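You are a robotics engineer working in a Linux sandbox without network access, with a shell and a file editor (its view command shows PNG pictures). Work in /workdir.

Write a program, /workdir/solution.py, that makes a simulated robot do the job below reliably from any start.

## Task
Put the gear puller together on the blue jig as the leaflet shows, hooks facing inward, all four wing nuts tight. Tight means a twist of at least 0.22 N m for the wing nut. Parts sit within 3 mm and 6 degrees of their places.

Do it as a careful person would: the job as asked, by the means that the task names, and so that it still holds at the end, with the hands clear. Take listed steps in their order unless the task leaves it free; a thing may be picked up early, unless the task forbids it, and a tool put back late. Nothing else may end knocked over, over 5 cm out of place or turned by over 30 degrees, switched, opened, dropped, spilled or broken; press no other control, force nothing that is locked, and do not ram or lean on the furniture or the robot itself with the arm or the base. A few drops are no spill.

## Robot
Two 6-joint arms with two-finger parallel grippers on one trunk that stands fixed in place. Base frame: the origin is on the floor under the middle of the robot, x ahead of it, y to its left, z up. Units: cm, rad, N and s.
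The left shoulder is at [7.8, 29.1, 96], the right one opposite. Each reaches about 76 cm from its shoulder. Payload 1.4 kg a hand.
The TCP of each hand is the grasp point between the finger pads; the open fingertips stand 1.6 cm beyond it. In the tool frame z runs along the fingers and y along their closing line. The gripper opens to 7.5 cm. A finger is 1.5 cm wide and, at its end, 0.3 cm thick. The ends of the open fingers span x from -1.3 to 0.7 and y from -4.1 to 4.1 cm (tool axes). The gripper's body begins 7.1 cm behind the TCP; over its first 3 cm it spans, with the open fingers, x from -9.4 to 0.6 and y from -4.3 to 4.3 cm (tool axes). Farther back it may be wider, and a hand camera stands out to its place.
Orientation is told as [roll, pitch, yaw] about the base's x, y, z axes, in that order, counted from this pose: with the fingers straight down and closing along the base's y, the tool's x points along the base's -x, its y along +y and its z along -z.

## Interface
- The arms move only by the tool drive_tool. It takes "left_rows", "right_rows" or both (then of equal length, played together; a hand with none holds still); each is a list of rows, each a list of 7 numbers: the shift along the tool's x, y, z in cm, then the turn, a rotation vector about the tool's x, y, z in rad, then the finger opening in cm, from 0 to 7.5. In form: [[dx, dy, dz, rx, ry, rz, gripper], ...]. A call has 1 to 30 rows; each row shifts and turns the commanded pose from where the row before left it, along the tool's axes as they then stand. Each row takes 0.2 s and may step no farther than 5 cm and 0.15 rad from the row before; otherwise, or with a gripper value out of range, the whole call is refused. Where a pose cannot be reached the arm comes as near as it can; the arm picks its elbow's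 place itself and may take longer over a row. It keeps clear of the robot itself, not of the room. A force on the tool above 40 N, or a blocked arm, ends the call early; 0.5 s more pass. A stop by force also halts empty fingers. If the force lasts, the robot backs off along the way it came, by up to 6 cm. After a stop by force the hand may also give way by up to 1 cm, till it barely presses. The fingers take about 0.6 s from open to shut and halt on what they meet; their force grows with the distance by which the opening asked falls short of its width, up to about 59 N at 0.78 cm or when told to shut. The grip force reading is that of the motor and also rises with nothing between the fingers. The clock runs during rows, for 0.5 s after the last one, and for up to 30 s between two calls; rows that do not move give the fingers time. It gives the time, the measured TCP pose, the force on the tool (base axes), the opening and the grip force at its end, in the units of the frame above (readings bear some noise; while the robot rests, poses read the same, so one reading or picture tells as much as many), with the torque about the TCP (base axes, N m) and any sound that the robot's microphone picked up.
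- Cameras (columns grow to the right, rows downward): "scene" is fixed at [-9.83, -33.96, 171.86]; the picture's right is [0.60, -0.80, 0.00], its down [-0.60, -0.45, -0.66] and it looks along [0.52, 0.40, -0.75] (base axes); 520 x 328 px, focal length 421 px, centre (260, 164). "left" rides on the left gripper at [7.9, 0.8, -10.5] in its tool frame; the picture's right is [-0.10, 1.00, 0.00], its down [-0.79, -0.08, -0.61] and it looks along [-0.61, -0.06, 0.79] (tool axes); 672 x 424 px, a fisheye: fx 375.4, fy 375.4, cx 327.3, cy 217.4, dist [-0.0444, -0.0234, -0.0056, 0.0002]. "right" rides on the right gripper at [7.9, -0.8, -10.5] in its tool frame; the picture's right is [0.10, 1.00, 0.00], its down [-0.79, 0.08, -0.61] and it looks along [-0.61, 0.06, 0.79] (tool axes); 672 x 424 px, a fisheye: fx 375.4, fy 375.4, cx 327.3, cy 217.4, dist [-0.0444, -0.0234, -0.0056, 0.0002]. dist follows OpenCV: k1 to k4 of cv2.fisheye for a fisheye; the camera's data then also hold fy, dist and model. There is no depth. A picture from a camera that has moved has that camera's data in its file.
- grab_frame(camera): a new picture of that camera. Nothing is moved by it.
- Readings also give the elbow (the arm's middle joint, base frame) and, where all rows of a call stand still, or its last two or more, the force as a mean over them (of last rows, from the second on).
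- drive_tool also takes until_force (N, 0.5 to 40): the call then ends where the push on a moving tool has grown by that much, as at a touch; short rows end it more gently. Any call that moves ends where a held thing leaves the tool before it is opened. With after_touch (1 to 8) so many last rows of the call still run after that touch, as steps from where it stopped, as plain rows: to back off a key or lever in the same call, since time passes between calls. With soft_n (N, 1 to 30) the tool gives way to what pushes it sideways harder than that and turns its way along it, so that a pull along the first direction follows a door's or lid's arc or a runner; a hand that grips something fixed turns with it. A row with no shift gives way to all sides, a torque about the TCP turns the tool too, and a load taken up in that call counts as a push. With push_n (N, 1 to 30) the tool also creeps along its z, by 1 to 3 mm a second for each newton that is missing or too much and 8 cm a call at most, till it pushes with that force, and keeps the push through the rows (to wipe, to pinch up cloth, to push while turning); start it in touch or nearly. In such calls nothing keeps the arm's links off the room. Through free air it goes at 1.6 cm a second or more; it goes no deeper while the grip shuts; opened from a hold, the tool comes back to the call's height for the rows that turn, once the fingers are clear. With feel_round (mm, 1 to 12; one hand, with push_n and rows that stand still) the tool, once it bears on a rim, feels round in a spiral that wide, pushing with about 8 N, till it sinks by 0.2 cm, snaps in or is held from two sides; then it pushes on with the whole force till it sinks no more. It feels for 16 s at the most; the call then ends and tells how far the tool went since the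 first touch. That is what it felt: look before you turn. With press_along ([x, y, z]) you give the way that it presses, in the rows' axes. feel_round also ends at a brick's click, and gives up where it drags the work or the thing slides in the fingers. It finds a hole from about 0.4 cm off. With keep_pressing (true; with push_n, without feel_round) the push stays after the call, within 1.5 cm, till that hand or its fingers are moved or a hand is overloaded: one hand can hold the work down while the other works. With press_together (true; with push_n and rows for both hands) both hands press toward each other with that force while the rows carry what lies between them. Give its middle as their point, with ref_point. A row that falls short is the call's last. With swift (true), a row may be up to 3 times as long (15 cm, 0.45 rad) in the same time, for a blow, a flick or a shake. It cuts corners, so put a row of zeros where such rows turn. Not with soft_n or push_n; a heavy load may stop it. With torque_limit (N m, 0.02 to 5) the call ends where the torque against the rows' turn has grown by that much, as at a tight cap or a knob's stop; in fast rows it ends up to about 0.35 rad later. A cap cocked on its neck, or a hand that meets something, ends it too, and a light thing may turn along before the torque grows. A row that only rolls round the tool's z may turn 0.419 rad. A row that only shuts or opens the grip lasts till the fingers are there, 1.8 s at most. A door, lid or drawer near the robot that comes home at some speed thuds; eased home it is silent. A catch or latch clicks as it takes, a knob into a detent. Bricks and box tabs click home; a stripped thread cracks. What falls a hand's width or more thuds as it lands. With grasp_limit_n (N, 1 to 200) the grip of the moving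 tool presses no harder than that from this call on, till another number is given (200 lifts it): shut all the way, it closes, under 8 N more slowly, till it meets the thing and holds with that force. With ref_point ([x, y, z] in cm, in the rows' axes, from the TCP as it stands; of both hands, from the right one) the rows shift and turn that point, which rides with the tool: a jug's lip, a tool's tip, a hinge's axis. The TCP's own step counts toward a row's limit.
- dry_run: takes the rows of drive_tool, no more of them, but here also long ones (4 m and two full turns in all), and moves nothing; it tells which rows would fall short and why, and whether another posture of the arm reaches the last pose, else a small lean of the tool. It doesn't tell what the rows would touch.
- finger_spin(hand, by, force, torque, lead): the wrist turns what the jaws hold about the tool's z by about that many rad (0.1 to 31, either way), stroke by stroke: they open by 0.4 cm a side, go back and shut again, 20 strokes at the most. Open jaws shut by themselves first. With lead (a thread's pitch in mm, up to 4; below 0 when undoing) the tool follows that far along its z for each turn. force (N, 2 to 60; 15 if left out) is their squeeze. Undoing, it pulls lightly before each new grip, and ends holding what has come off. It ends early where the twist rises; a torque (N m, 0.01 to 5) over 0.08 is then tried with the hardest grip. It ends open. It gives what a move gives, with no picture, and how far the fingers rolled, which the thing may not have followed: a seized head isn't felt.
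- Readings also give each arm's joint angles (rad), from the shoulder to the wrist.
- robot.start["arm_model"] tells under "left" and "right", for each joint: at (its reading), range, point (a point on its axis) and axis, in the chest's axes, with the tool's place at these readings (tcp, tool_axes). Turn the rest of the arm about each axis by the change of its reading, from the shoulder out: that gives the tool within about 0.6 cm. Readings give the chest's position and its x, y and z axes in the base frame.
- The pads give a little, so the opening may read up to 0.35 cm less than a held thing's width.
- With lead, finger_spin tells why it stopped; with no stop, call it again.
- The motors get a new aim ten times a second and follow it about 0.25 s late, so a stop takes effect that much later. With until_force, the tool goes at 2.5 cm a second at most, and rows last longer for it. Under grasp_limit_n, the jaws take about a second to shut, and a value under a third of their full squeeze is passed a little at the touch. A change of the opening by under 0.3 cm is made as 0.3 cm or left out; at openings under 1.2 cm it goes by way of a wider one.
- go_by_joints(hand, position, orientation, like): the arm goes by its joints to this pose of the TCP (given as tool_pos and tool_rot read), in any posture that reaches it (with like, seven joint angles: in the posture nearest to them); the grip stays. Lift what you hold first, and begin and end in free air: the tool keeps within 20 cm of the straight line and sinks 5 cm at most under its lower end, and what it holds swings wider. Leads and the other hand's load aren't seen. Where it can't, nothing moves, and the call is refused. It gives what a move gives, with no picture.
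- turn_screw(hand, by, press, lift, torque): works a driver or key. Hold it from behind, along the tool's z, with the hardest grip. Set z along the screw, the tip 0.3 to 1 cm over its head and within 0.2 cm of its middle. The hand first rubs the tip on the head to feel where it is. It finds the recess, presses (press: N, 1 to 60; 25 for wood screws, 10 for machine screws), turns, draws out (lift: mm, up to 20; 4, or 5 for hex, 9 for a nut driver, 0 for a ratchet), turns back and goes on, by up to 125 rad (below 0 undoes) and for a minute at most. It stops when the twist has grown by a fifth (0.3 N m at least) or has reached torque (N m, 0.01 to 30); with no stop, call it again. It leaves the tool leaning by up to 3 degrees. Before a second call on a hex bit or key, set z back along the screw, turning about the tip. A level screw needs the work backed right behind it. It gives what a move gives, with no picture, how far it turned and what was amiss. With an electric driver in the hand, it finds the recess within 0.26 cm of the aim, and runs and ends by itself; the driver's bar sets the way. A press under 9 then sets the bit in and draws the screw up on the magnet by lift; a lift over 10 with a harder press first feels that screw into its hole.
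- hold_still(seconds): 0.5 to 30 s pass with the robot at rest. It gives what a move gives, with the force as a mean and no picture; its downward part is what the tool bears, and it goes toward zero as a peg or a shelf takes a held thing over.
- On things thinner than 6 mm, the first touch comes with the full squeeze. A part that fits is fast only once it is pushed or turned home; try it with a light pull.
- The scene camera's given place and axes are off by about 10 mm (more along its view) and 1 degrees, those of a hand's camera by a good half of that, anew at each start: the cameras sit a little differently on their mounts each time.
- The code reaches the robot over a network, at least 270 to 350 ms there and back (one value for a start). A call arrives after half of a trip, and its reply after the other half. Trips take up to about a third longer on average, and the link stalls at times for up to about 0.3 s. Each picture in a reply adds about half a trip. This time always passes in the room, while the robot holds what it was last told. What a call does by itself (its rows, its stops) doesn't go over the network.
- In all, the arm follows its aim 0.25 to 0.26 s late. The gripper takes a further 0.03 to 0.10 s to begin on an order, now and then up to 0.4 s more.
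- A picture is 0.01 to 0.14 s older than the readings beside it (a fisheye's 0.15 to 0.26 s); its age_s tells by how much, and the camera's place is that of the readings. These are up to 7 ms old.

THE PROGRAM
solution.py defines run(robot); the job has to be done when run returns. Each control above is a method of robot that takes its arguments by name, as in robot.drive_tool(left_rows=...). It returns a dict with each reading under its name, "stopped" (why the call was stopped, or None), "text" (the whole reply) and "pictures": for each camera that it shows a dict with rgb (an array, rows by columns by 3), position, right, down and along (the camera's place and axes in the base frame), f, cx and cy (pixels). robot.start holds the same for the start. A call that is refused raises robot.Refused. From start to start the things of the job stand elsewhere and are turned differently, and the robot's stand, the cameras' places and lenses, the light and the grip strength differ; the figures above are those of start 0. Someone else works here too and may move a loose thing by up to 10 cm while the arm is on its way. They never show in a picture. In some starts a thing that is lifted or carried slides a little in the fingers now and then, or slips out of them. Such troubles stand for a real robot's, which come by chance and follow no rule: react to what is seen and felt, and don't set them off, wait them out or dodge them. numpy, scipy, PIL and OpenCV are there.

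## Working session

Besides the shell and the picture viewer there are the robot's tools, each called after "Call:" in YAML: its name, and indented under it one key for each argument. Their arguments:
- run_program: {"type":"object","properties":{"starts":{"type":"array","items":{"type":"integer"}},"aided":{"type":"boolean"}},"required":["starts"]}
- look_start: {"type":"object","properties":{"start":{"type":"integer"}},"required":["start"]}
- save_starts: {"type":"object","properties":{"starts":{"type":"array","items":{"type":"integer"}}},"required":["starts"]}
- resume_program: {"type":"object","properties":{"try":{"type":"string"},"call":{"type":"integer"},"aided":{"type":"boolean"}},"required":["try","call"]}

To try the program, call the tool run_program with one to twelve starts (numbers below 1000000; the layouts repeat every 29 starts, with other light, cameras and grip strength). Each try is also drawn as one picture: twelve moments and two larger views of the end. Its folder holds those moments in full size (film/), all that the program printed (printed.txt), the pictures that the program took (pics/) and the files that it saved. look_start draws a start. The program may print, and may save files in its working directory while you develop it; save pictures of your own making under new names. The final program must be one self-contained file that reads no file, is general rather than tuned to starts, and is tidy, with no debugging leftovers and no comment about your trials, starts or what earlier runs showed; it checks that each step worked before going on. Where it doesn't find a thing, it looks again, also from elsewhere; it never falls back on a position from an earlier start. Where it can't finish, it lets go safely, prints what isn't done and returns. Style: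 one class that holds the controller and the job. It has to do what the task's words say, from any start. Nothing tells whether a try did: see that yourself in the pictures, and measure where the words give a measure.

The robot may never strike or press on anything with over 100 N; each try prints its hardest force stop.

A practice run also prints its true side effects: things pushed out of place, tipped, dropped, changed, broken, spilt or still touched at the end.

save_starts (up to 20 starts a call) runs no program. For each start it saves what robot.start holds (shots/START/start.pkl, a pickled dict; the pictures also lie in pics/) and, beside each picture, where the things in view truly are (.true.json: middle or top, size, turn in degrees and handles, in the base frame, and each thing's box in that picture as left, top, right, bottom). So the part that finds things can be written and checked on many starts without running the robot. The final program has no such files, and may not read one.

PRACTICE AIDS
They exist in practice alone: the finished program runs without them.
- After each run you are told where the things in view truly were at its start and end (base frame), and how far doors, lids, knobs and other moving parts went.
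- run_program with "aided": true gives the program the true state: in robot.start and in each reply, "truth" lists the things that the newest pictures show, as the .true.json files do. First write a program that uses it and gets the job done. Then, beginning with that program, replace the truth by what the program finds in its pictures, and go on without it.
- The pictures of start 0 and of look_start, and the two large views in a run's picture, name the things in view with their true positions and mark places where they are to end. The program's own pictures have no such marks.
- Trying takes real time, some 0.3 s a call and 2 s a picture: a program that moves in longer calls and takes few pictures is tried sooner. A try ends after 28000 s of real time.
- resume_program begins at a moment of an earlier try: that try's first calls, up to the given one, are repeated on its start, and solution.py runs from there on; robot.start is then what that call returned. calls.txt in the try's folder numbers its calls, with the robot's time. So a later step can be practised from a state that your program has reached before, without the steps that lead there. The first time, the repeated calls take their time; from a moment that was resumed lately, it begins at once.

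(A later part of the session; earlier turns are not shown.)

Call:
run_program:
  starts: [0,1,2,3,4,5,6,7,9,10,11,12]
  aided: true

```text
start 0: the program ran to its end; ended at 168 s after 97 calls; force stops 0; side effects: none; picture: runs/024_start0/film.png
truly, at the start (base frame, cm): puller yoke middle [57.0, 56.4, 76.6], turned -27.0 degrees; puller jaw middle [37.2, 49.9, 75.5], turned 175.0 degrees; puller jaw middle [25.2, 32.3, 74.6], turned 3.0 degrees; link bolt middle [32.0, 11.3, 76.0], turned 89.0 degrees; puller link middle [53.4, -8.3, 75.9], turned 0.0 degrees; brass washer middle [37.8, -8.3, 75.8], turned -90.0 degrees; link bolt middle [46.2, -2.3, 76.0], turned 155.0 degrees; puller link middle [53.4, -14.1, 75.9], turned 0.0 degrees; brass washer middle [37.8, -14.1, 75.8], turned -90.0 degrees; link bolt middle [66.5, -22.9, 76.0], turned 145.0 degrees; puller link middle [53.4, -19.9, 75.9], turned 0.0 degrees; brass washer middle [37.8, -19.9, 75.8], turned -90.0 degrees; link bolt middle [62.7, -2.7, 76.0], turned -11.0 degrees; puller link middle [53.4, -25.7, 75.9], turned 0.0 degrees; brass washer middle [37.8, -25.7, 75.8], turned -90.0 degrees; wing nut middle [33.5, 27.0, 75.1], turned 146.0 degrees
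truly, at the end (base frame, cm): puller yoke middle [57.0, 56.4, 76.6], turned -27.0 degrees; puller jaw middle [37.2, 49.9, 75.5], turned 175.0 degrees; puller jaw middle [25.2, 32.3, 74.6], turned 3.0 degrees; link bolt middle [32.0, 11.3, 76.0], turned 89.0 degrees; puller link middle [53.4, -8.3, 75.9], turned 0.0 degrees; brass washer middle [37.8, -8.3, 75.8], turned -90.0 degrees; link bolt middle [46.2, -2.3, 76.0], turned 155.0 degrees; puller link middle [53.4, -14.1, 75.9], turned 0.0 degrees; brass washer middle [37.8, -14.1, 75.8], turned -90.0 degrees; link bolt middle [66.5, -22.9, 76.0], turned 145.0 degrees; puller link middle [53.4, -19.9, 75.9], turned 0.0 degrees; brass washer middle [37.8, -19.9, 75.8], turned -90.0 degrees; link bolt middle [62.7, -2.7, 76.0], turned -11.0 degrees; puller link middle [53.4, -25.7, 75.9], turned 0.0 degrees; brass washer middle [37.8, -25.7, 75.8], turned -90.0 degrees; wing nut middle [33.5, 27.0, 75.1], turned 146.0 degrees

start 1: the program ran to its end; ended at 168 s after 97 calls; force stops 0; side effects: none; picture: runs/024_start1/film.png
truly, at the start (base frame, cm): puller yoke middle [53.3, 19.6, 75.8], turned 3.0 degrees; puller jaw middle [33.1, 37.1, 75.5], turned 180.0 degrees; puller jaw middle [49.1, 37.2, 75.5], turned -116.0 degrees; link bolt middle [46.4, -6.8, 77.0], turned 171.0 degrees; puller link middle [53.4, -18.3, 75.9], turned 0.0 degrees; brass washer middle [37.8, -18.3, 75.8], turned -90.0 degrees; link bolt middle [52.1, -45.7, 76.0], turned -8.0 degrees; puller link middle [53.4, -24.1, 75.9], turned 0.0 degrees; brass washer middle [37.8, -24.1, 75.8], turned -90.0 degrees; link bolt middle [36.6, 12.8, 77.0], turned 129.0 degrees; puller link middle [53.4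, -29.9, 75.9], turned 0.0 degrees; brass washer middle [37.8, -29.9, 75.8], turned -90.0 degrees; link bolt middle [26.5, -22.8, 76.0], turned 65.0 degrees; puller link middle [53.4, -35.7, 75.9], turned 0.0 degrees; brass washer middle [37.8, -35.7, 75.8], turned -90.0 degrees; wing nut middle [24.1, -36.9, 75.1], turned 7.0 degrees
truly, at the end (base frame, cm): puller yoke middle [53.3, 19.6, 75.8], turned 3.0 degrees; puller jaw middle [33.1, 37.1, 75.5], turned 180.0 degrees; puller jaw middle [49.1, 37.2, 75.5], turned -116.0 degrees; link bolt middle [46.4, -6.8, 77.0], turned 171.0 degrees; puller link middle [53.4, -18.3, 75.9], turned 0.0 degrees; brass washer middle [37.8, -18.3, 75.8], turned -90.0 degrees; link bolt middle [52.1, -45.7, 76.0], turned -8.0 degrees; puller link middle [53.4, -24.1, 75.9], turned 0.0 degrees; brass washer middle [37.8, -24.1, 75.8], turned -90.0 degrees; link bolt middle [36.6, 12.8, 77.0], turned 129.0 degrees; puller link middle [53.4, -29.9, 75.9], turned 0.0 degrees; brass washer middle [37.8, -29.9, 75.8], turned -90.0 degrees; link bolt middle [26.5, -22.8, 76.0], turned 65.0 degrees; puller link middle [53.4, -35.7, 75.9], turned 0.0 degrees; brass washer middle [37.8, -35.7, 75.8], turned -90.0 degrees; wing nut middle [24.1, -36.9, 75.1], turned 7.0 degrees

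start 2: the program ran to its end; ended at 159 s after 97 calls; force stops 0; side effects: none; picture: runs/024_start2/film.png
truly, at the start (base frame, cm): puller yoke middle [57.9, 43.5, 76.2], turned 153.0 degrees; puller jaw middle [34.5, 28.9, 75.5], turned -179.0 degrees; puller jaw middle [42.9, -2.7, 75.6], turned 59.0 degrees; link bolt middle [53.8, -53.3, 76.0], turned -16.0 degrees; puller link middle [53.4, -28.3, 75.9], turned 0.0 degrees; brass washer middle [37.8, -28.3, 75.8], turned -90.0 degrees; link bolt middle [42.4, -23.2, 76.0], turned -111.0 degrees; puller link middle [53.4, -34.1, 75.9], turned 0.0 degrees; brass washer middle [37.8, -34.1, 75.8], turned -90.0 degrees; link bolt middle [27.8, -17.9, 76.0], turned 179.0 degrees; puller link middle [53.4, -39.9, 75.9], turned 0.0 degrees; brass washer middle [37.8, -39.9, 75.8], turned -90.0 degrees; link bolt middle [62.3, -11.4, 76.0], turned -20.0 degrees; puller link middle [53.4, -45.7, 75.9], turned 0.0 degrees; brass washer middle [37.8, -45.7, 75.8], turned -90.0 degrees; wing nut middle [27.5, -12.3, 75.1], turned 124.0 degrees
truly, at the end (base frame, cm): puller yoke middle [57.9, 43.5, 76.2], turned 153.0 degrees; puller jaw middle [34.5, 28.9, 75.5], turned -179.0 degrees; puller jaw middle [42.9, -2.7, 75.6], turned 59.0 degrees; link bolt middle [53.8, -53.3, 76.0], turned -16.0 degrees; puller link middle [53.4, -28.3, 75.9], turned 0.0 degrees; brass washer middle [37.8, -28.3, 75.8], turned -90.0 degrees; link bolt middle [42.4, -23.2, 76.0], turned -111.0 degrees; puller link middle [53.4, -34.1, 75.9], turned 0.0 degrees; brass washer middle [37.8, -34.1, 75.8], turned -90.0 degrees; link bolt middle [27.8, -17.9, 76.0], turned 179.0 degrees; puller link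 middle [53.4, -39.9, 75.9], turned 0.0 degrees; brass washer middle [37.8, -39.9, 75.8], turned -90.0 degrees; link bolt middle [62.3, -11.4, 76.0], turned -20.0 degrees; puller link middle [53.4, -45.7, 75.9], turned 0.0 degrees; brass washer middle [37.8, -45.7, 75.8], turned -90.0 degrees; wing nut middle [27.5, -12.3, 75.1], turned 124.0 degrees

start 3: the program ran to its end; ended at 166 s after 95 calls; force stops 0; side effects: none; picture: runs/024_start3/film.png
truly, at the start (base frame, cm): puller yoke middle [55.5, 47.8, 75.7], turned 96.0 degrees; puller jaw middle [29.9, 34.6, 75.5], turned 178.0 degrees; puller jaw middle [37.2, 34.3, 75.5], turned -2.0 degrees; link bolt middle [25.3, -34.4, 76.0], turned 16.0 degrees; puller link middle [57.1, -19.8, 75.9], turned -3.0 degrees; brass washer middle [41.5, -18.9, 75.8], turned -93.0 degrees; link bolt middle [61.6, -11.2, 76.0], turned -57.0 degrees; puller link middle [56.8, -25.6, 75.9], turned -3.0 degrees; brass washer middle [41.2, -24.7, 75.8], turned -93.0 degrees; link bolt middle [48.7, 7.2, 77.0], turned 98.0 degrees; puller link middle [56.5, -31.4, 75.9], turned -3.0 degrees; brass washer middle [40.9, -30.5, 75.8], turned -93.0 degrees; link bolt middle [67.5, -33.7, 76.0], turned 150.0 degrees; puller link middle [56.1, -37.2, 75.9], turned -3.0 degrees; brass washer middle [40.6, -36.3, 75.8], turned -93.0 degrees; wing nut middle [28.2, -27.5, 75.1], turned 111.0 degrees
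truly, at the end (base frame, cm): puller yoke middle [55.5, 47.8, 75.7], turned 96.0 degrees; puller jaw middle [29.9, 34.6, 75.5], turned 178.0 degrees; puller jaw middle [37.2, 34.3, 75.5], turned -2.0 degrees; link bolt middle [25.3, -34.4, 76.0], turned 16.0 degrees; puller link middle [57.1, -19.8, 75.9], turned -3.0 degrees; brass washer middle [41.5, -18.9, 75.8], turned -93.0 degrees; link bolt middle [61.6, -11.2, 76.0], turned -57.0 degrees; puller link middle [56.8, -25.6, 75.9], turned -3.0 degrees; brass washer middle [41.2, -24.7, 75.8], turned -93.0 degrees; link bolt middle [48.7, 7.2, 77.0], turned 98.0 degrees; puller link middle [56.5, -31.4, 75.9], turned -3.0 degrees; brass washer middle [40.9, -30.5, 75.8], turned -93.0 degrees; link bolt middle [67.5, -33.7, 76.0], turned 150.0 degrees; puller link middle [56.1, -37.2, 75.9], turned -3.0 degrees; brass washer middle [40.6, -36.3, 75.8], turned -93.0 degrees; wing nut middle [28.2, -27.5, 75.1], turned 111.0 degrees

start 4: the program ran to its end; ended at 154 s after 95 calls; force stops 0; side effects: none; picture: runs/024_start4/film.png
truly, at the start (base frame, cm): puller yoke middle [58.6, 60.7, 76.6], turned -161.0 degrees; puller jaw middle [36.3, 60.2, 75.5], turned -172.0 degrees; puller jaw middle [47.2, 32.7, 75.6], turned -48.0 degrees; link bolt middle [33.4, 12.5, 74.7], turned 95.0 degrees; puller link middle [53.4, 1.7, 75.9], turned 0.0 degrees; brass washer middle [37.8, 1.7, 75.8], turned -90.0 degrees; link bolt middle [66.7, -4.4, 76.0], turned -93.0 degrees; puller link middle [53.4, -4.1, 75.9], turned 0.0 degrees; brass washer middle [37.8, -4.1, 75.8], turned -90.0 degrees; link bolt middle [27.1, 16.0, 76.0], turned -36.0 degrees; puller link middle [53.4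, -9.9, 75.9], turned 0.0 degrees; brass washer middle [37.8, -9.9, 75.8], turned -90.0 degrees; link bolt middle [64.7, -22.6, 76.0], turned -176.0 degrees; puller link middle [53.4, -15.7, 75.9], turned 0.0 degrees; brass washer middle [37.8, -15.7, 75.8], turned -90.0 degrees; wing nut middle [56.5, -28.3, 75.1], turned -74.0 degrees
truly, at the end (base frame, cm): puller yoke middle [58.6, 60.7, 76.6], turned -161.0 degrees; puller jaw middle [36.3, 60.2, 75.5], turned -172.0 degrees; puller jaw middle [47.2, 32.7, 75.6], turned -48.0 degrees; link bolt middle [33.4, 12.5, 74.7], turned 95.0 degrees; puller link middle [53.4, 1.7, 75.9], turned 0.0 degrees; brass washer middle [37.8, 1.7, 75.8], turned -90.0 degrees; link bolt middle [66.7, -4.4, 76.0], turned -93.0 degrees; puller link middle [53.4, -4.1, 75.9], turned 0.0 degrees; brass washer middle [37.8, -4.1, 75.8], turned -90.0 degrees; puller link middle [53.4, -9.9, 75.9], turned 0.0 degrees; link bolt middle [64.7, -22.6, 76.0], turned -176.0 degrees; puller link middle [53.4, -15.7, 75.9], turned 0.0 degrees; brass washer middle [37.8, -15.7, 75.8], turned -90.0 degrees; wing nut middle [56.5, -28.3, 75.1], turned -74.0 degrees; wing nut middle [32.6, -11.2, 76.0], turned 171.0 degrees; wing nut middle [31.4, 8.9, 75.1], turned 25.0 degrees

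start 5: the program ran to its end; ended at 163 s after 97 calls; force stops 0; side effects: none; picture: runs/024_start5/film.png
truly, at the start (base frame, cm): puller yoke middle [48.4, 24.0, 76.6], turned 147.0 degrees; puller jaw middle [33.2, 27.9, 75.5], turned -177.0 degrees; puller jaw middle [31.5, 3.0, 74.6], turned -11.0 degrees; link bolt middle [26.2, -28.1, 76.0], turned 17.0 degrees; puller link middle [53.4, -28.3, 75.9], turned 0.0 degrees; brass washer middle [37.8, -28.3, 75.8], turned -90.0 degrees; link bolt middle [36.6, -54.3, 76.0], turned -154.0 degrees; puller link middle [53.4, -34.1, 75.9], turned 0.0 degrees; brass washer middle [37.8, -34.1, 75.8], turned -90.0 degrees; link bolt middle [26.2, -47.8, 76.0], turned -40.0 degrees; puller link middle [53.4, -39.9, 75.9], turned 0.0 degrees; brass washer middle [37.8, -39.9, 75.8], turned -90.0 degrees; link bolt middle [51.2, -21.8, 76.0], turned 14.0 degrees; puller link middle [53.4, -45.7, 75.9], turned 0.0 degrees; brass washer middle [37.8, -45.7, 75.8], turned -90.0 degrees; wing nut middle [58.6, -20.6, 75.1], turned -35.0 degrees
truly, at the end (base frame, cm): puller yoke middle [48.4, 24.0, 76.6], turned 147.0 degrees; puller jaw middle [33.2, 27.9, 75.5], turned -177.0 degrees; puller jaw middle [31.5, 3.0, 74.6], turned -11.0 degrees; link bolt middle [26.2, -28.1, 76.0], turned 17.0 degrees; puller link middle [53.4, -28.3, 75.9], turned 0.0 degrees; brass washer middle [37.8, -28.3, 75.8], turned -90.0 degrees; link bolt middle [36.6, -54.3, 76.0], turned -154.0 degrees; puller link middle [53.4, -34.1, 75.9], turned 0.0 degrees; brass washer middle [37.8, -34.1, 75.8], turned -90.0 degrees; link bolt middle [26.2, -47.8, 76.0], turned -40.0 degrees; puller link middle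 [53.4, -39.9, 75.9], turned 0.0 degrees; brass washer middle [37.8, -39.9, 75.8], turned -90.0 degrees; link bolt middle [51.2, -21.8, 76.0], turned 14.0 degrees; puller link middle [53.4, -45.7, 75.9], turned 0.0 degrees; brass washer middle [37.8, -45.7, 75.8], turned -90.0 degrees; wing nut middle [58.6, -20.6, 75.1], turned -35.0 degrees

start 6: the program ran to its end; ended at 173 s after 97 calls; force stops 0; side effects: none; picture: runs/024_start6/film.png
truly, at the start (base frame, cm): puller yoke middle [61.6, 36.6, 75.7], turned 26.0 degrees; puller jaw middle [33.1, 28.1, 75.5], turned -171.0 degrees; puller jaw middle [44.3, 15.2, 75.6], turned 159.0 degrees; link bolt middle [70.3, -38.2, 76.0], turned 85.0 degrees; puller link middle [49.9, -27.4, 75.9], turned 1.0 degrees; brass washer middle [34.3, -27.7, 75.8], turned -89.0 degrees; link bolt middle [53.6, -9.6, 77.0], turned -139.0 degrees; puller link middle [50.0, -33.2, 75.9], turned 1.0 degrees; brass washer middle [34.4, -33.5, 75.8], turned -89.0 degrees; link bolt middle [45.8, -53.6, 76.0], turned -69.0 degrees; puller link middle [50.1, -39.0, 75.9], turned 1.0 degrees; brass washer middle [34.5, -39.3, 75.8], turned -89.0 degrees; puller link middle [50.3, -44.8, 75.9], turned 1.0 degrees; brass washer middle [34.7, -45.1, 75.8], turned -89.0 degrees; wing nut middle [40.5, -54.0, 75.1], turned -166.0 degrees; wing nut middle [30.4, 2.4, 75.1], turned 156.0 degrees
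truly, at the end (base frame, cm): puller yoke middle [61.6, 36.6, 75.7], turned 26.0 degrees; puller jaw middle [33.1, 28.1, 75.5], turned -171.0 degrees; puller jaw middle [44.3, 15.2, 75.6], turned 159.0 degrees; link bolt middle [70.3, -38.2, 76.0], turned 85.0 degrees; puller link middle [49.9, -27.4, 75.9], turned 1.0 degrees; brass washer middle [34.3, -27.7, 75.8], turned -89.0 degrees; link bolt middle [53.6, -9.6, 77.0], turned -139.0 degrees; puller link middle [50.0, -33.2, 75.9], turned 1.0 degrees; brass washer middle [34.4, -33.5, 75.8], turned -89.0 degrees; link bolt middle [45.8, -53.6, 76.0], turned -69.0 degrees; puller link middle [50.1, -39.0, 75.9], turned 1.0 degrees; brass washer middle [34.5, -39.3, 75.8], turned -89.0 degrees; link bolt middle [60.8, -25.8, 76.0], turned -127.0 degrees; puller link middle [50.3, -44.8, 75.9], turned 1.0 degrees; brass washer middle [34.7, -45.1, 75.8], turned -89.0 degrees; wing nut middle [40.5, -54.0, 75.1], turned -166.0 degrees

start 7: the program ran to its end; ended at 163 s after 97 calls; force stops 0; side effects: none; picture: runs/024_start7/film.png
truly, at the start (base frame, cm): puller yoke middle [35.5, 26.7, 75.7], turned 85.0 degrees; puller jaw middle [36.7, 50.2, 75.5], turned 176.0 degrees; puller jaw middle [43.9, 49.7, 75.5], turned -4.0 degrees; link bolt middle [44.3, 13.2, 77.0], turned -167.0 degrees; puller link middle [53.4, -8.3, 75.9], turned 0.0 degrees; brass washer middle [37.8, -8.3, 75.8], turned -90.0 degrees; link bolt middle [39.3, -35.2, 76.0], turned -40.0 degrees; puller link middle [53.4, -14.1, 75.9], turned 0.0 degrees; brass washer middle [37.8, -14.1, 75.8], turned -90.0 degrees; link bolt middle [53.3, 10.3, 77.0], turned -102.0 degrees; puller link middle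 [53.4, -19.9, 75.9], turned 0.0 degrees; brass washer middle [37.8, -19.9, 75.8], turned -90.0 degrees; link bolt middle [66.7, -31.2, 76.0], turned 16.0 degrees; puller link middle [53.4, -25.7, 75.9], turned 0.0 degrees; brass washer middle [37.8, -25.7, 75.8], turned -90.0 degrees; wing nut middle [61.9, 10.3, 75.1], turned -175.0 degrees
truly, at the end (base frame, cm): puller yoke middle [35.5, 26.7, 75.7], turned 85.0 degrees; puller jaw middle [36.7, 50.2, 75.5], turned 176.0 degrees; puller jaw middle [43.9, 49.7, 75.5], turned -4.0 degrees; link bolt middle [44.3, 13.2, 77.0], turned -167.0 degrees; puller link middle [53.4, -8.3, 75.9], turned 0.0 degrees; brass washer middle [37.8, -8.3, 75.8], turned -90.0 degrees; link bolt middle [39.3, -35.2, 76.0], turned -40.0 degrees; puller link middle [53.4, -14.1, 75.9], turned 0.0 degrees; brass washer middle [37.8, -14.1, 75.8], turned -90.0 degrees; link bolt middle [53.3, 10.3, 77.0], turned -102.0 degrees; puller link middle [53.4, -19.9, 75.9], turned 0.0 degrees; brass washer middle [37.8, -19.9, 75.8], turned -90.0 degrees; link bolt middle [66.7, -31.2, 76.0], turned 16.0 degrees; puller link middle [53.4, -25.7, 75.9], turned 0.0 degrees; brass washer middle [37.8, -25.7, 75.8], turned -90.0 degrees; wing nut middle [61.9, 10.3, 75.1], turned -175.0 degrees

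start 9: the program ran to its end; ended at 153 s after 95 calls; force stops 0; side effects: none; picture: runs/024_start9/film.png
truly, at the start (base frame, cm): puller yoke middle [63.3, 4.8, 76.4], turned -22.0 degrees; puller jaw middle [41.8, 25.2, 75.5], turned 179.0 degrees; puller jaw middle [49.1, 25.1, 75.5], turned -1.0 degrees; link bolt middle [46.8, -5.3, 77.0], turned -95.0 degrees; puller link middle [58.4, -28.3, 75.9], turned 0.0 degrees; brass washer middle [42.8, -28.3, 75.8], turned -90.0 degrees; link bolt middle [45.1, -57.4, 76.0], turned 108.0 degrees; puller link middle [58.4, -34.1, 75.9], turned 0.0 degrees; brass washer middle [42.8, -34.1, 75.8], turned -90.0 degrees; link bolt middle [65.9, -24.5, 76.0], turned 176.0 degrees; puller link middle [58.4, -39.9, 75.9], turned 0.0 degrees; brass washer middle [42.8, -39.9, 75.8], turned -90.0 degrees; link bolt middle [54.6, -19.4, 77.0], turned -98.0 degrees; puller link middle [58.4, -45.7, 75.9], turned 0.0 degrees; brass washer middle [42.8, -45.7, 75.8], turned -90.0 degrees; wing nut middle [33.7, -7.8, 75.1], turned -74.0 degrees
truly, at the end (base frame, cm): puller yoke middle [63.3, 4.8, 76.4], turned -22.0 degrees; puller jaw middle [41.8, 25.2, 75.5], turned 179.0 degrees; puller jaw middle [49.1, 25.1, 75.5], turned -1.0 degrees; link bolt middle [46.8, -5.3, 77.0], turned -95.0 degrees; puller link middle [58.4, -28.3, 75.9], turned 0.0 degrees; brass washer middle [42.8, -28.3, 75.8], turned -90.0 degrees; link bolt middle [45.1, -57.4, 76.0], turned 108.0 degrees; puller link middle [58.4, -34.1, 75.9], turned 0.0 degrees; brass washer middle [42.8, -34.1, 75.8], turned -90.0 degrees; link bolt middle [65.9, -24.5, 76.0], turned 176.0 degrees; puller link middle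 [58.4, -39.9, 75.9], turned 0.0 degrees; brass washer middle [42.8, -39.9, 75.8], turned -90.0 degrees; link bolt middle [54.6, -19.4, 77.0], turned -98.0 degrees; puller link middle [58.4, -45.7, 75.9], turned 0.0 degrees; brass washer middle [42.8, -45.7, 75.8], turned -90.0 degrees; wing nut middle [33.7, -7.8, 75.1], turned -74.0 degrees

start 10: the program ran to its end; ended at 149 s after 91 calls; force stops 0; side effects: none; picture: runs/024_start10/film.png
truly, at the start (base frame, cm): puller yoke middle [55.2, 27.3, 76.8], turned -102.0 degrees; puller jaw middle [37.5, 23.8, 75.5], turned -175.0 degrees; puller jaw middle [48.9, 7.7, 74.6], turned 88.0 degrees; link bolt middle [68.8, -9.0, 76.0], turned 112.0 degrees; puller link middle [55.9, -36.1, 75.9], turned -3.0 degrees; brass washer middle [40.3, -35.4, 75.8], turned -93.0 degrees; link bolt middle [34.3, -21.3, 76.0], turned -8.0 degrees; puller link middle [55.6, -41.9, 75.9], turned -3.0 degrees; brass washer middle [40.0, -41.2, 75.8], turned -93.0 degrees; link bolt middle [43.2, -28.5, 76.0], turned 50.0 degrees; puller link middle [55.3, -47.7, 75.9], turned -3.0 degrees; brass washer middle [39.7, -47.0, 75.8], turned -93.0 degrees; link bolt middle [49.5, -14.6, 77.0], turned -67.0 degrees; puller link middle [55.0, -53.5, 75.9], turned -3.0 degrees; brass washer middle [39.5, -52.8, 75.8], turned -93.0 degrees; wing nut middle [65.9, -24.4, 75.1], turned -74.0 degrees
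truly, at the end (base frame, cm): puller yoke middle [55.2, 27.3, 76.8], turned -102.0 degrees; puller jaw middle [37.5, 23.8, 75.5], turned -175.0 degrees; puller jaw middle [48.9, 7.7, 74.6], turned 88.0 degrees; link bolt middle [68.8, -9.0, 76.0], turned 112.0 degrees; puller link middle [55.9, -36.1, 75.9], turned -3.0 degrees; brass washer middle [40.3, -35.4, 75.8], turned -93.0 degrees; link bolt middle [34.3, -21.3, 76.0], turned -8.0 degrees; puller link middle [55.6, -41.9, 75.9], turned -3.0 degrees; brass washer middle [40.0, -41.2, 75.8], turned -93.0 degrees; link bolt middle [43.2, -28.5, 76.0], turned 50.0 degrees; puller link middle [55.3, -47.7, 75.9], turned -3.0 degrees; brass washer middle [39.7, -47.0, 75.8], turned -93.0 degrees; link bolt middle [49.5, -14.6, 77.0], turned -67.0 degrees; puller link middle [55.0, -53.5, 75.9], turned -3.0 degrees; brass washer middle [39.5, -52.8, 75.8], turned -93.0 degrees; wing nut middle [65.9, -24.4, 75.1], turned -74.0 degrees

start 11: the program ran to its end; ended at 160 s after 97 calls; force stops 0; side effects: none; picture: runs/024_start11/film.png
truly, at the start (base frame, cm): puller yoke middle [50.3, 31.5, 76.7], turned 158.0 degrees; puller jaw middle [29.0, 48.4, 75.5], turned -166.0 degrees; puller jaw middle [36.7, 55.1, 75.5], turned 9.0 degrees; link bolt middle [22.7, 24.5, 76.0], turned 15.0 degrees; puller link middle [48.4, -3.3, 75.9], turned 0.0 degrees; brass washer middle [32.8, -3.3, 75.8], turned -90.0 degrees; link bolt middle [37.6, 9.6, 77.0], turned 6.0 degrees; puller link middle [48.4, -9.1, 75.9], turned 0.0 degrees; brass washer middle [32.8, -9.1, 75.8], turned -90.0 degrees; link bolt middle [33.2, -25.2, 76.0], turned 108.0 degrees; puller link middle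 [48.4, -14.9, 75.9], turned 0.0 degrees; brass washer middle [32.8, -14.9, 75.8], turned -90.0 degrees; link bolt middle [60.0, -12.6, 76.0], turned -88.0 degrees; puller link middle [48.4, -20.7, 75.9], turned 0.0 degrees; brass washer middle [32.8, -20.7, 75.8], turned -90.0 degrees; wing nut middle [26.5, -14.8, 76.0], turned 1.0 degrees
truly, at the end (base frame, cm): puller yoke middle [50.3, 31.5, 76.7], turned 158.0 degrees; puller jaw middle [29.0, 48.4, 75.5], turned -166.0 degrees; puller jaw middle [36.7, 55.1, 75.5], turned 9.0 degrees; link bolt middle [22.7, 24.5, 76.0], turned 15.0 degrees; puller link middle [48.4, -3.3, 75.9], turned 0.0 degrees; puller link middle [48.4, -9.1, 75.9], turned 0.0 degrees; link bolt middle [33.2, -25.2, 76.0], turned 108.0 degrees; puller link middle [48.4, -14.9, 75.9], turned 0.0 degrees; brass washer middle [32.8, -14.9, 75.8], turned -90.0 degrees; link bolt middle [60.0, -12.6, 76.0], turned -88.0 degrees; puller link middle [48.4, -20.7, 75.9], turned 0.0 degrees; brass washer middle [32.8, -20.7, 75.8], turned -90.0 degrees; wing nut middle [26.5, -14.8, 76.0], turned 1.0 degrees; wing nut middle [30.5, -31.7, 75.1], turned -81.0 degrees; yoke board middle [39.6, 50.8, 75.1], turned -76.0 degrees; leaflet middle [74.0, 26.8, 87.3], turned -97.0 degrees

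start 12: the program ran to its end; ended at 163 s after 95 calls; force stops 0; side effects: none; picture: runs/024_start12/film.png
truly, at the start (base frame, cm): puller yoke middle [50.2, 48.7, 76.3], turned 156.0 degrees; puller jaw middle [28.0, 61.4, 75.5], turned -179.0 degrees; puller jaw middle [41.8, 70.9, 75.5], turned 111.0 degrees; link bolt middle [25.3, 9.5, 76.9], turned 78.0 degrees; puller link middle [48.4, 6.7, 75.9], turned 0.0 degrees; brass washer middle [32.8, 6.7, 75.8], turned -90.0 degrees; link bolt middle [27.7, 19.7, 76.0], turned 57.0 degrees; puller link middle [48.4, 0.9, 75.9], turned 0.0 degrees; brass washer middle [32.8, 0.9, 75.8], turned -90.0 degrees; link bolt middle [23.4, 32.7, 76.0], turned 76.0 degrees; puller link middle [48.4, -4.9, 75.9], turned 0.0 degrees; brass washer middle [32.8, -4.9, 75.8], turned -90.0 degrees; link bolt middle [57.3, -15.7, 76.0], turned 109.0 degrees; puller link middle [48.4, -10.7, 75.9], turned 0.0 degrees; brass washer middle [32.8, -10.7, 75.8], turned -90.0 degrees; wing nut middle [25.6, 27.6, 75.1], turned -142.0 degrees
truly, at the end (base frame, cm): puller yoke middle [50.2, 48.7, 76.3], turned 156.0 degrees; puller jaw middle [28.0, 61.4, 75.5], turned -179.0 degrees; puller jaw middle [41.8, 70.9, 75.5], turned 111.0 degrees; puller link middle [48.4, 6.7, 75.9], turned 0.0 degrees; puller link middle [48.4, 0.9, 75.9], turned 0.0 degrees; puller link middle [48.4, -4.9, 75.9], turned 0.0 degrees; brass washer middle [32.8, -4.9, 75.8], turned -90.0 degrees; link bolt middle [57.3, -15.7, 76.0], turned 109.0 degrees; puller link middle [48.4, -10.7, 75.9], turned 0.0 degrees; brass washer middle [32.8, -10.7, 75.8], turned -90.0 degrees; wing nut middle [31.3, -24.3, 75.1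], turned -96.0 degrees; wing nut middle [43.3, -19.8, 75.1], turned 72.0 degrees; yoke board middle [38.9, 61.4, 75.1], turned -89.0 degrees; leaflet middle [74.3, 35.6, 87.3], turned -86.0 degrees
```

```bash
cd /workdir; grep -h -v survey runs/024_*/log.txt | grep -v "^jig" | awk '{printf "%s | ", substr($0,1,60)} /done/{print ""}' | cut -c1-230
```

```text
learnt 8 [47.48 15.07] 0.004904416429126191 59.6 2.491111804 | learnt 16 [47.33 14.89] -0.005296927424983461 93.1 4.3984345 | done 167.3 5.522980936 | 
learnt 8 [45.05  4.37] -0.005207796579083533 58.5 2.57612717 | learnt 16 [45.88  5.71] 0.02665230687387749 94.5 4.599246645 | done 167.7 5.761194922 | 
learnt 8 [ 52.12 -10.79] -0.01120270556683985 53.3 2.6183097 | learnt 16 [ 51.81 -11.25] -0.017479253783885797 86.3 4.46724 | done 147.9 5.443148061 | 
learnt 8 [42.41 20.36] 0.00788734087445946 58.0 2.679816249 | learnt 16 [42.4  20.41] 0.005418311502234613 87.2 4.47544545 | done 159.0 5.685156692 | 
learnt 8 [42.07 30.18] 0.0009079019749887335 60.8 2.60283395 | learnt 16 [42.05 29.56] -0.01623946140123747 92.2 4.44555961 | done 162.6 5.53279569 | 
learnt 6 [48.73 -5.44] -0.0033148593736828155 55.2 2.7634593 | learnt 14 [47.43 -6.49] -0.03929116661480847 88.7 4.61374454 | done 158.4 5.754196774 | 
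learnt 8 [46.4   5.54] 0.009078063304275474 58.4 2.669231024 | learnt 16 [47.58  7.79] 0.05629956029768696 95.0 4.609764541 | done 165.4 5.71630172 | 
learnt 8 [47.15 24.44] -0.002080513453061288 56.8 2.62806961 | learnt 16 [47.3  25.65] 0.022874672180833354 86.5 4.46312384 | done 153.4 5.516590933 | 
learnt 8 [46.7  -5.06] 2.7293260978303303e-06 55.9 2.5662719 | learnt 16 [47.03 -4.66] 0.009182190996834058 92.1 4.47690779 | done 162.6 5.608968118 | 
learnt 8 [47.04 -6.13] -0.004649898956831169 60.9 2.57914800 | learnt 16 [47.35 -5.41] 0.0026635575953407216 99.0 4.3771755 | done 172.6 5.490010488 | 
learnt 7 [47.46 13.83] -0.023616964267398784 59.0 2.58300201 | learnt 15 [47.61 14.22] -0.014569650482729587 92.0 4.3928298 | done 162.6 5.544263314 | 
learnt 7 [50.98 -4.85] 0.0033343917363772976 52.1 2.88202259 | learnt 15 [50.55 -5.38] -0.008368285819511658 86.9 4.8059910 | done 152.4 5.911087119 | 
```

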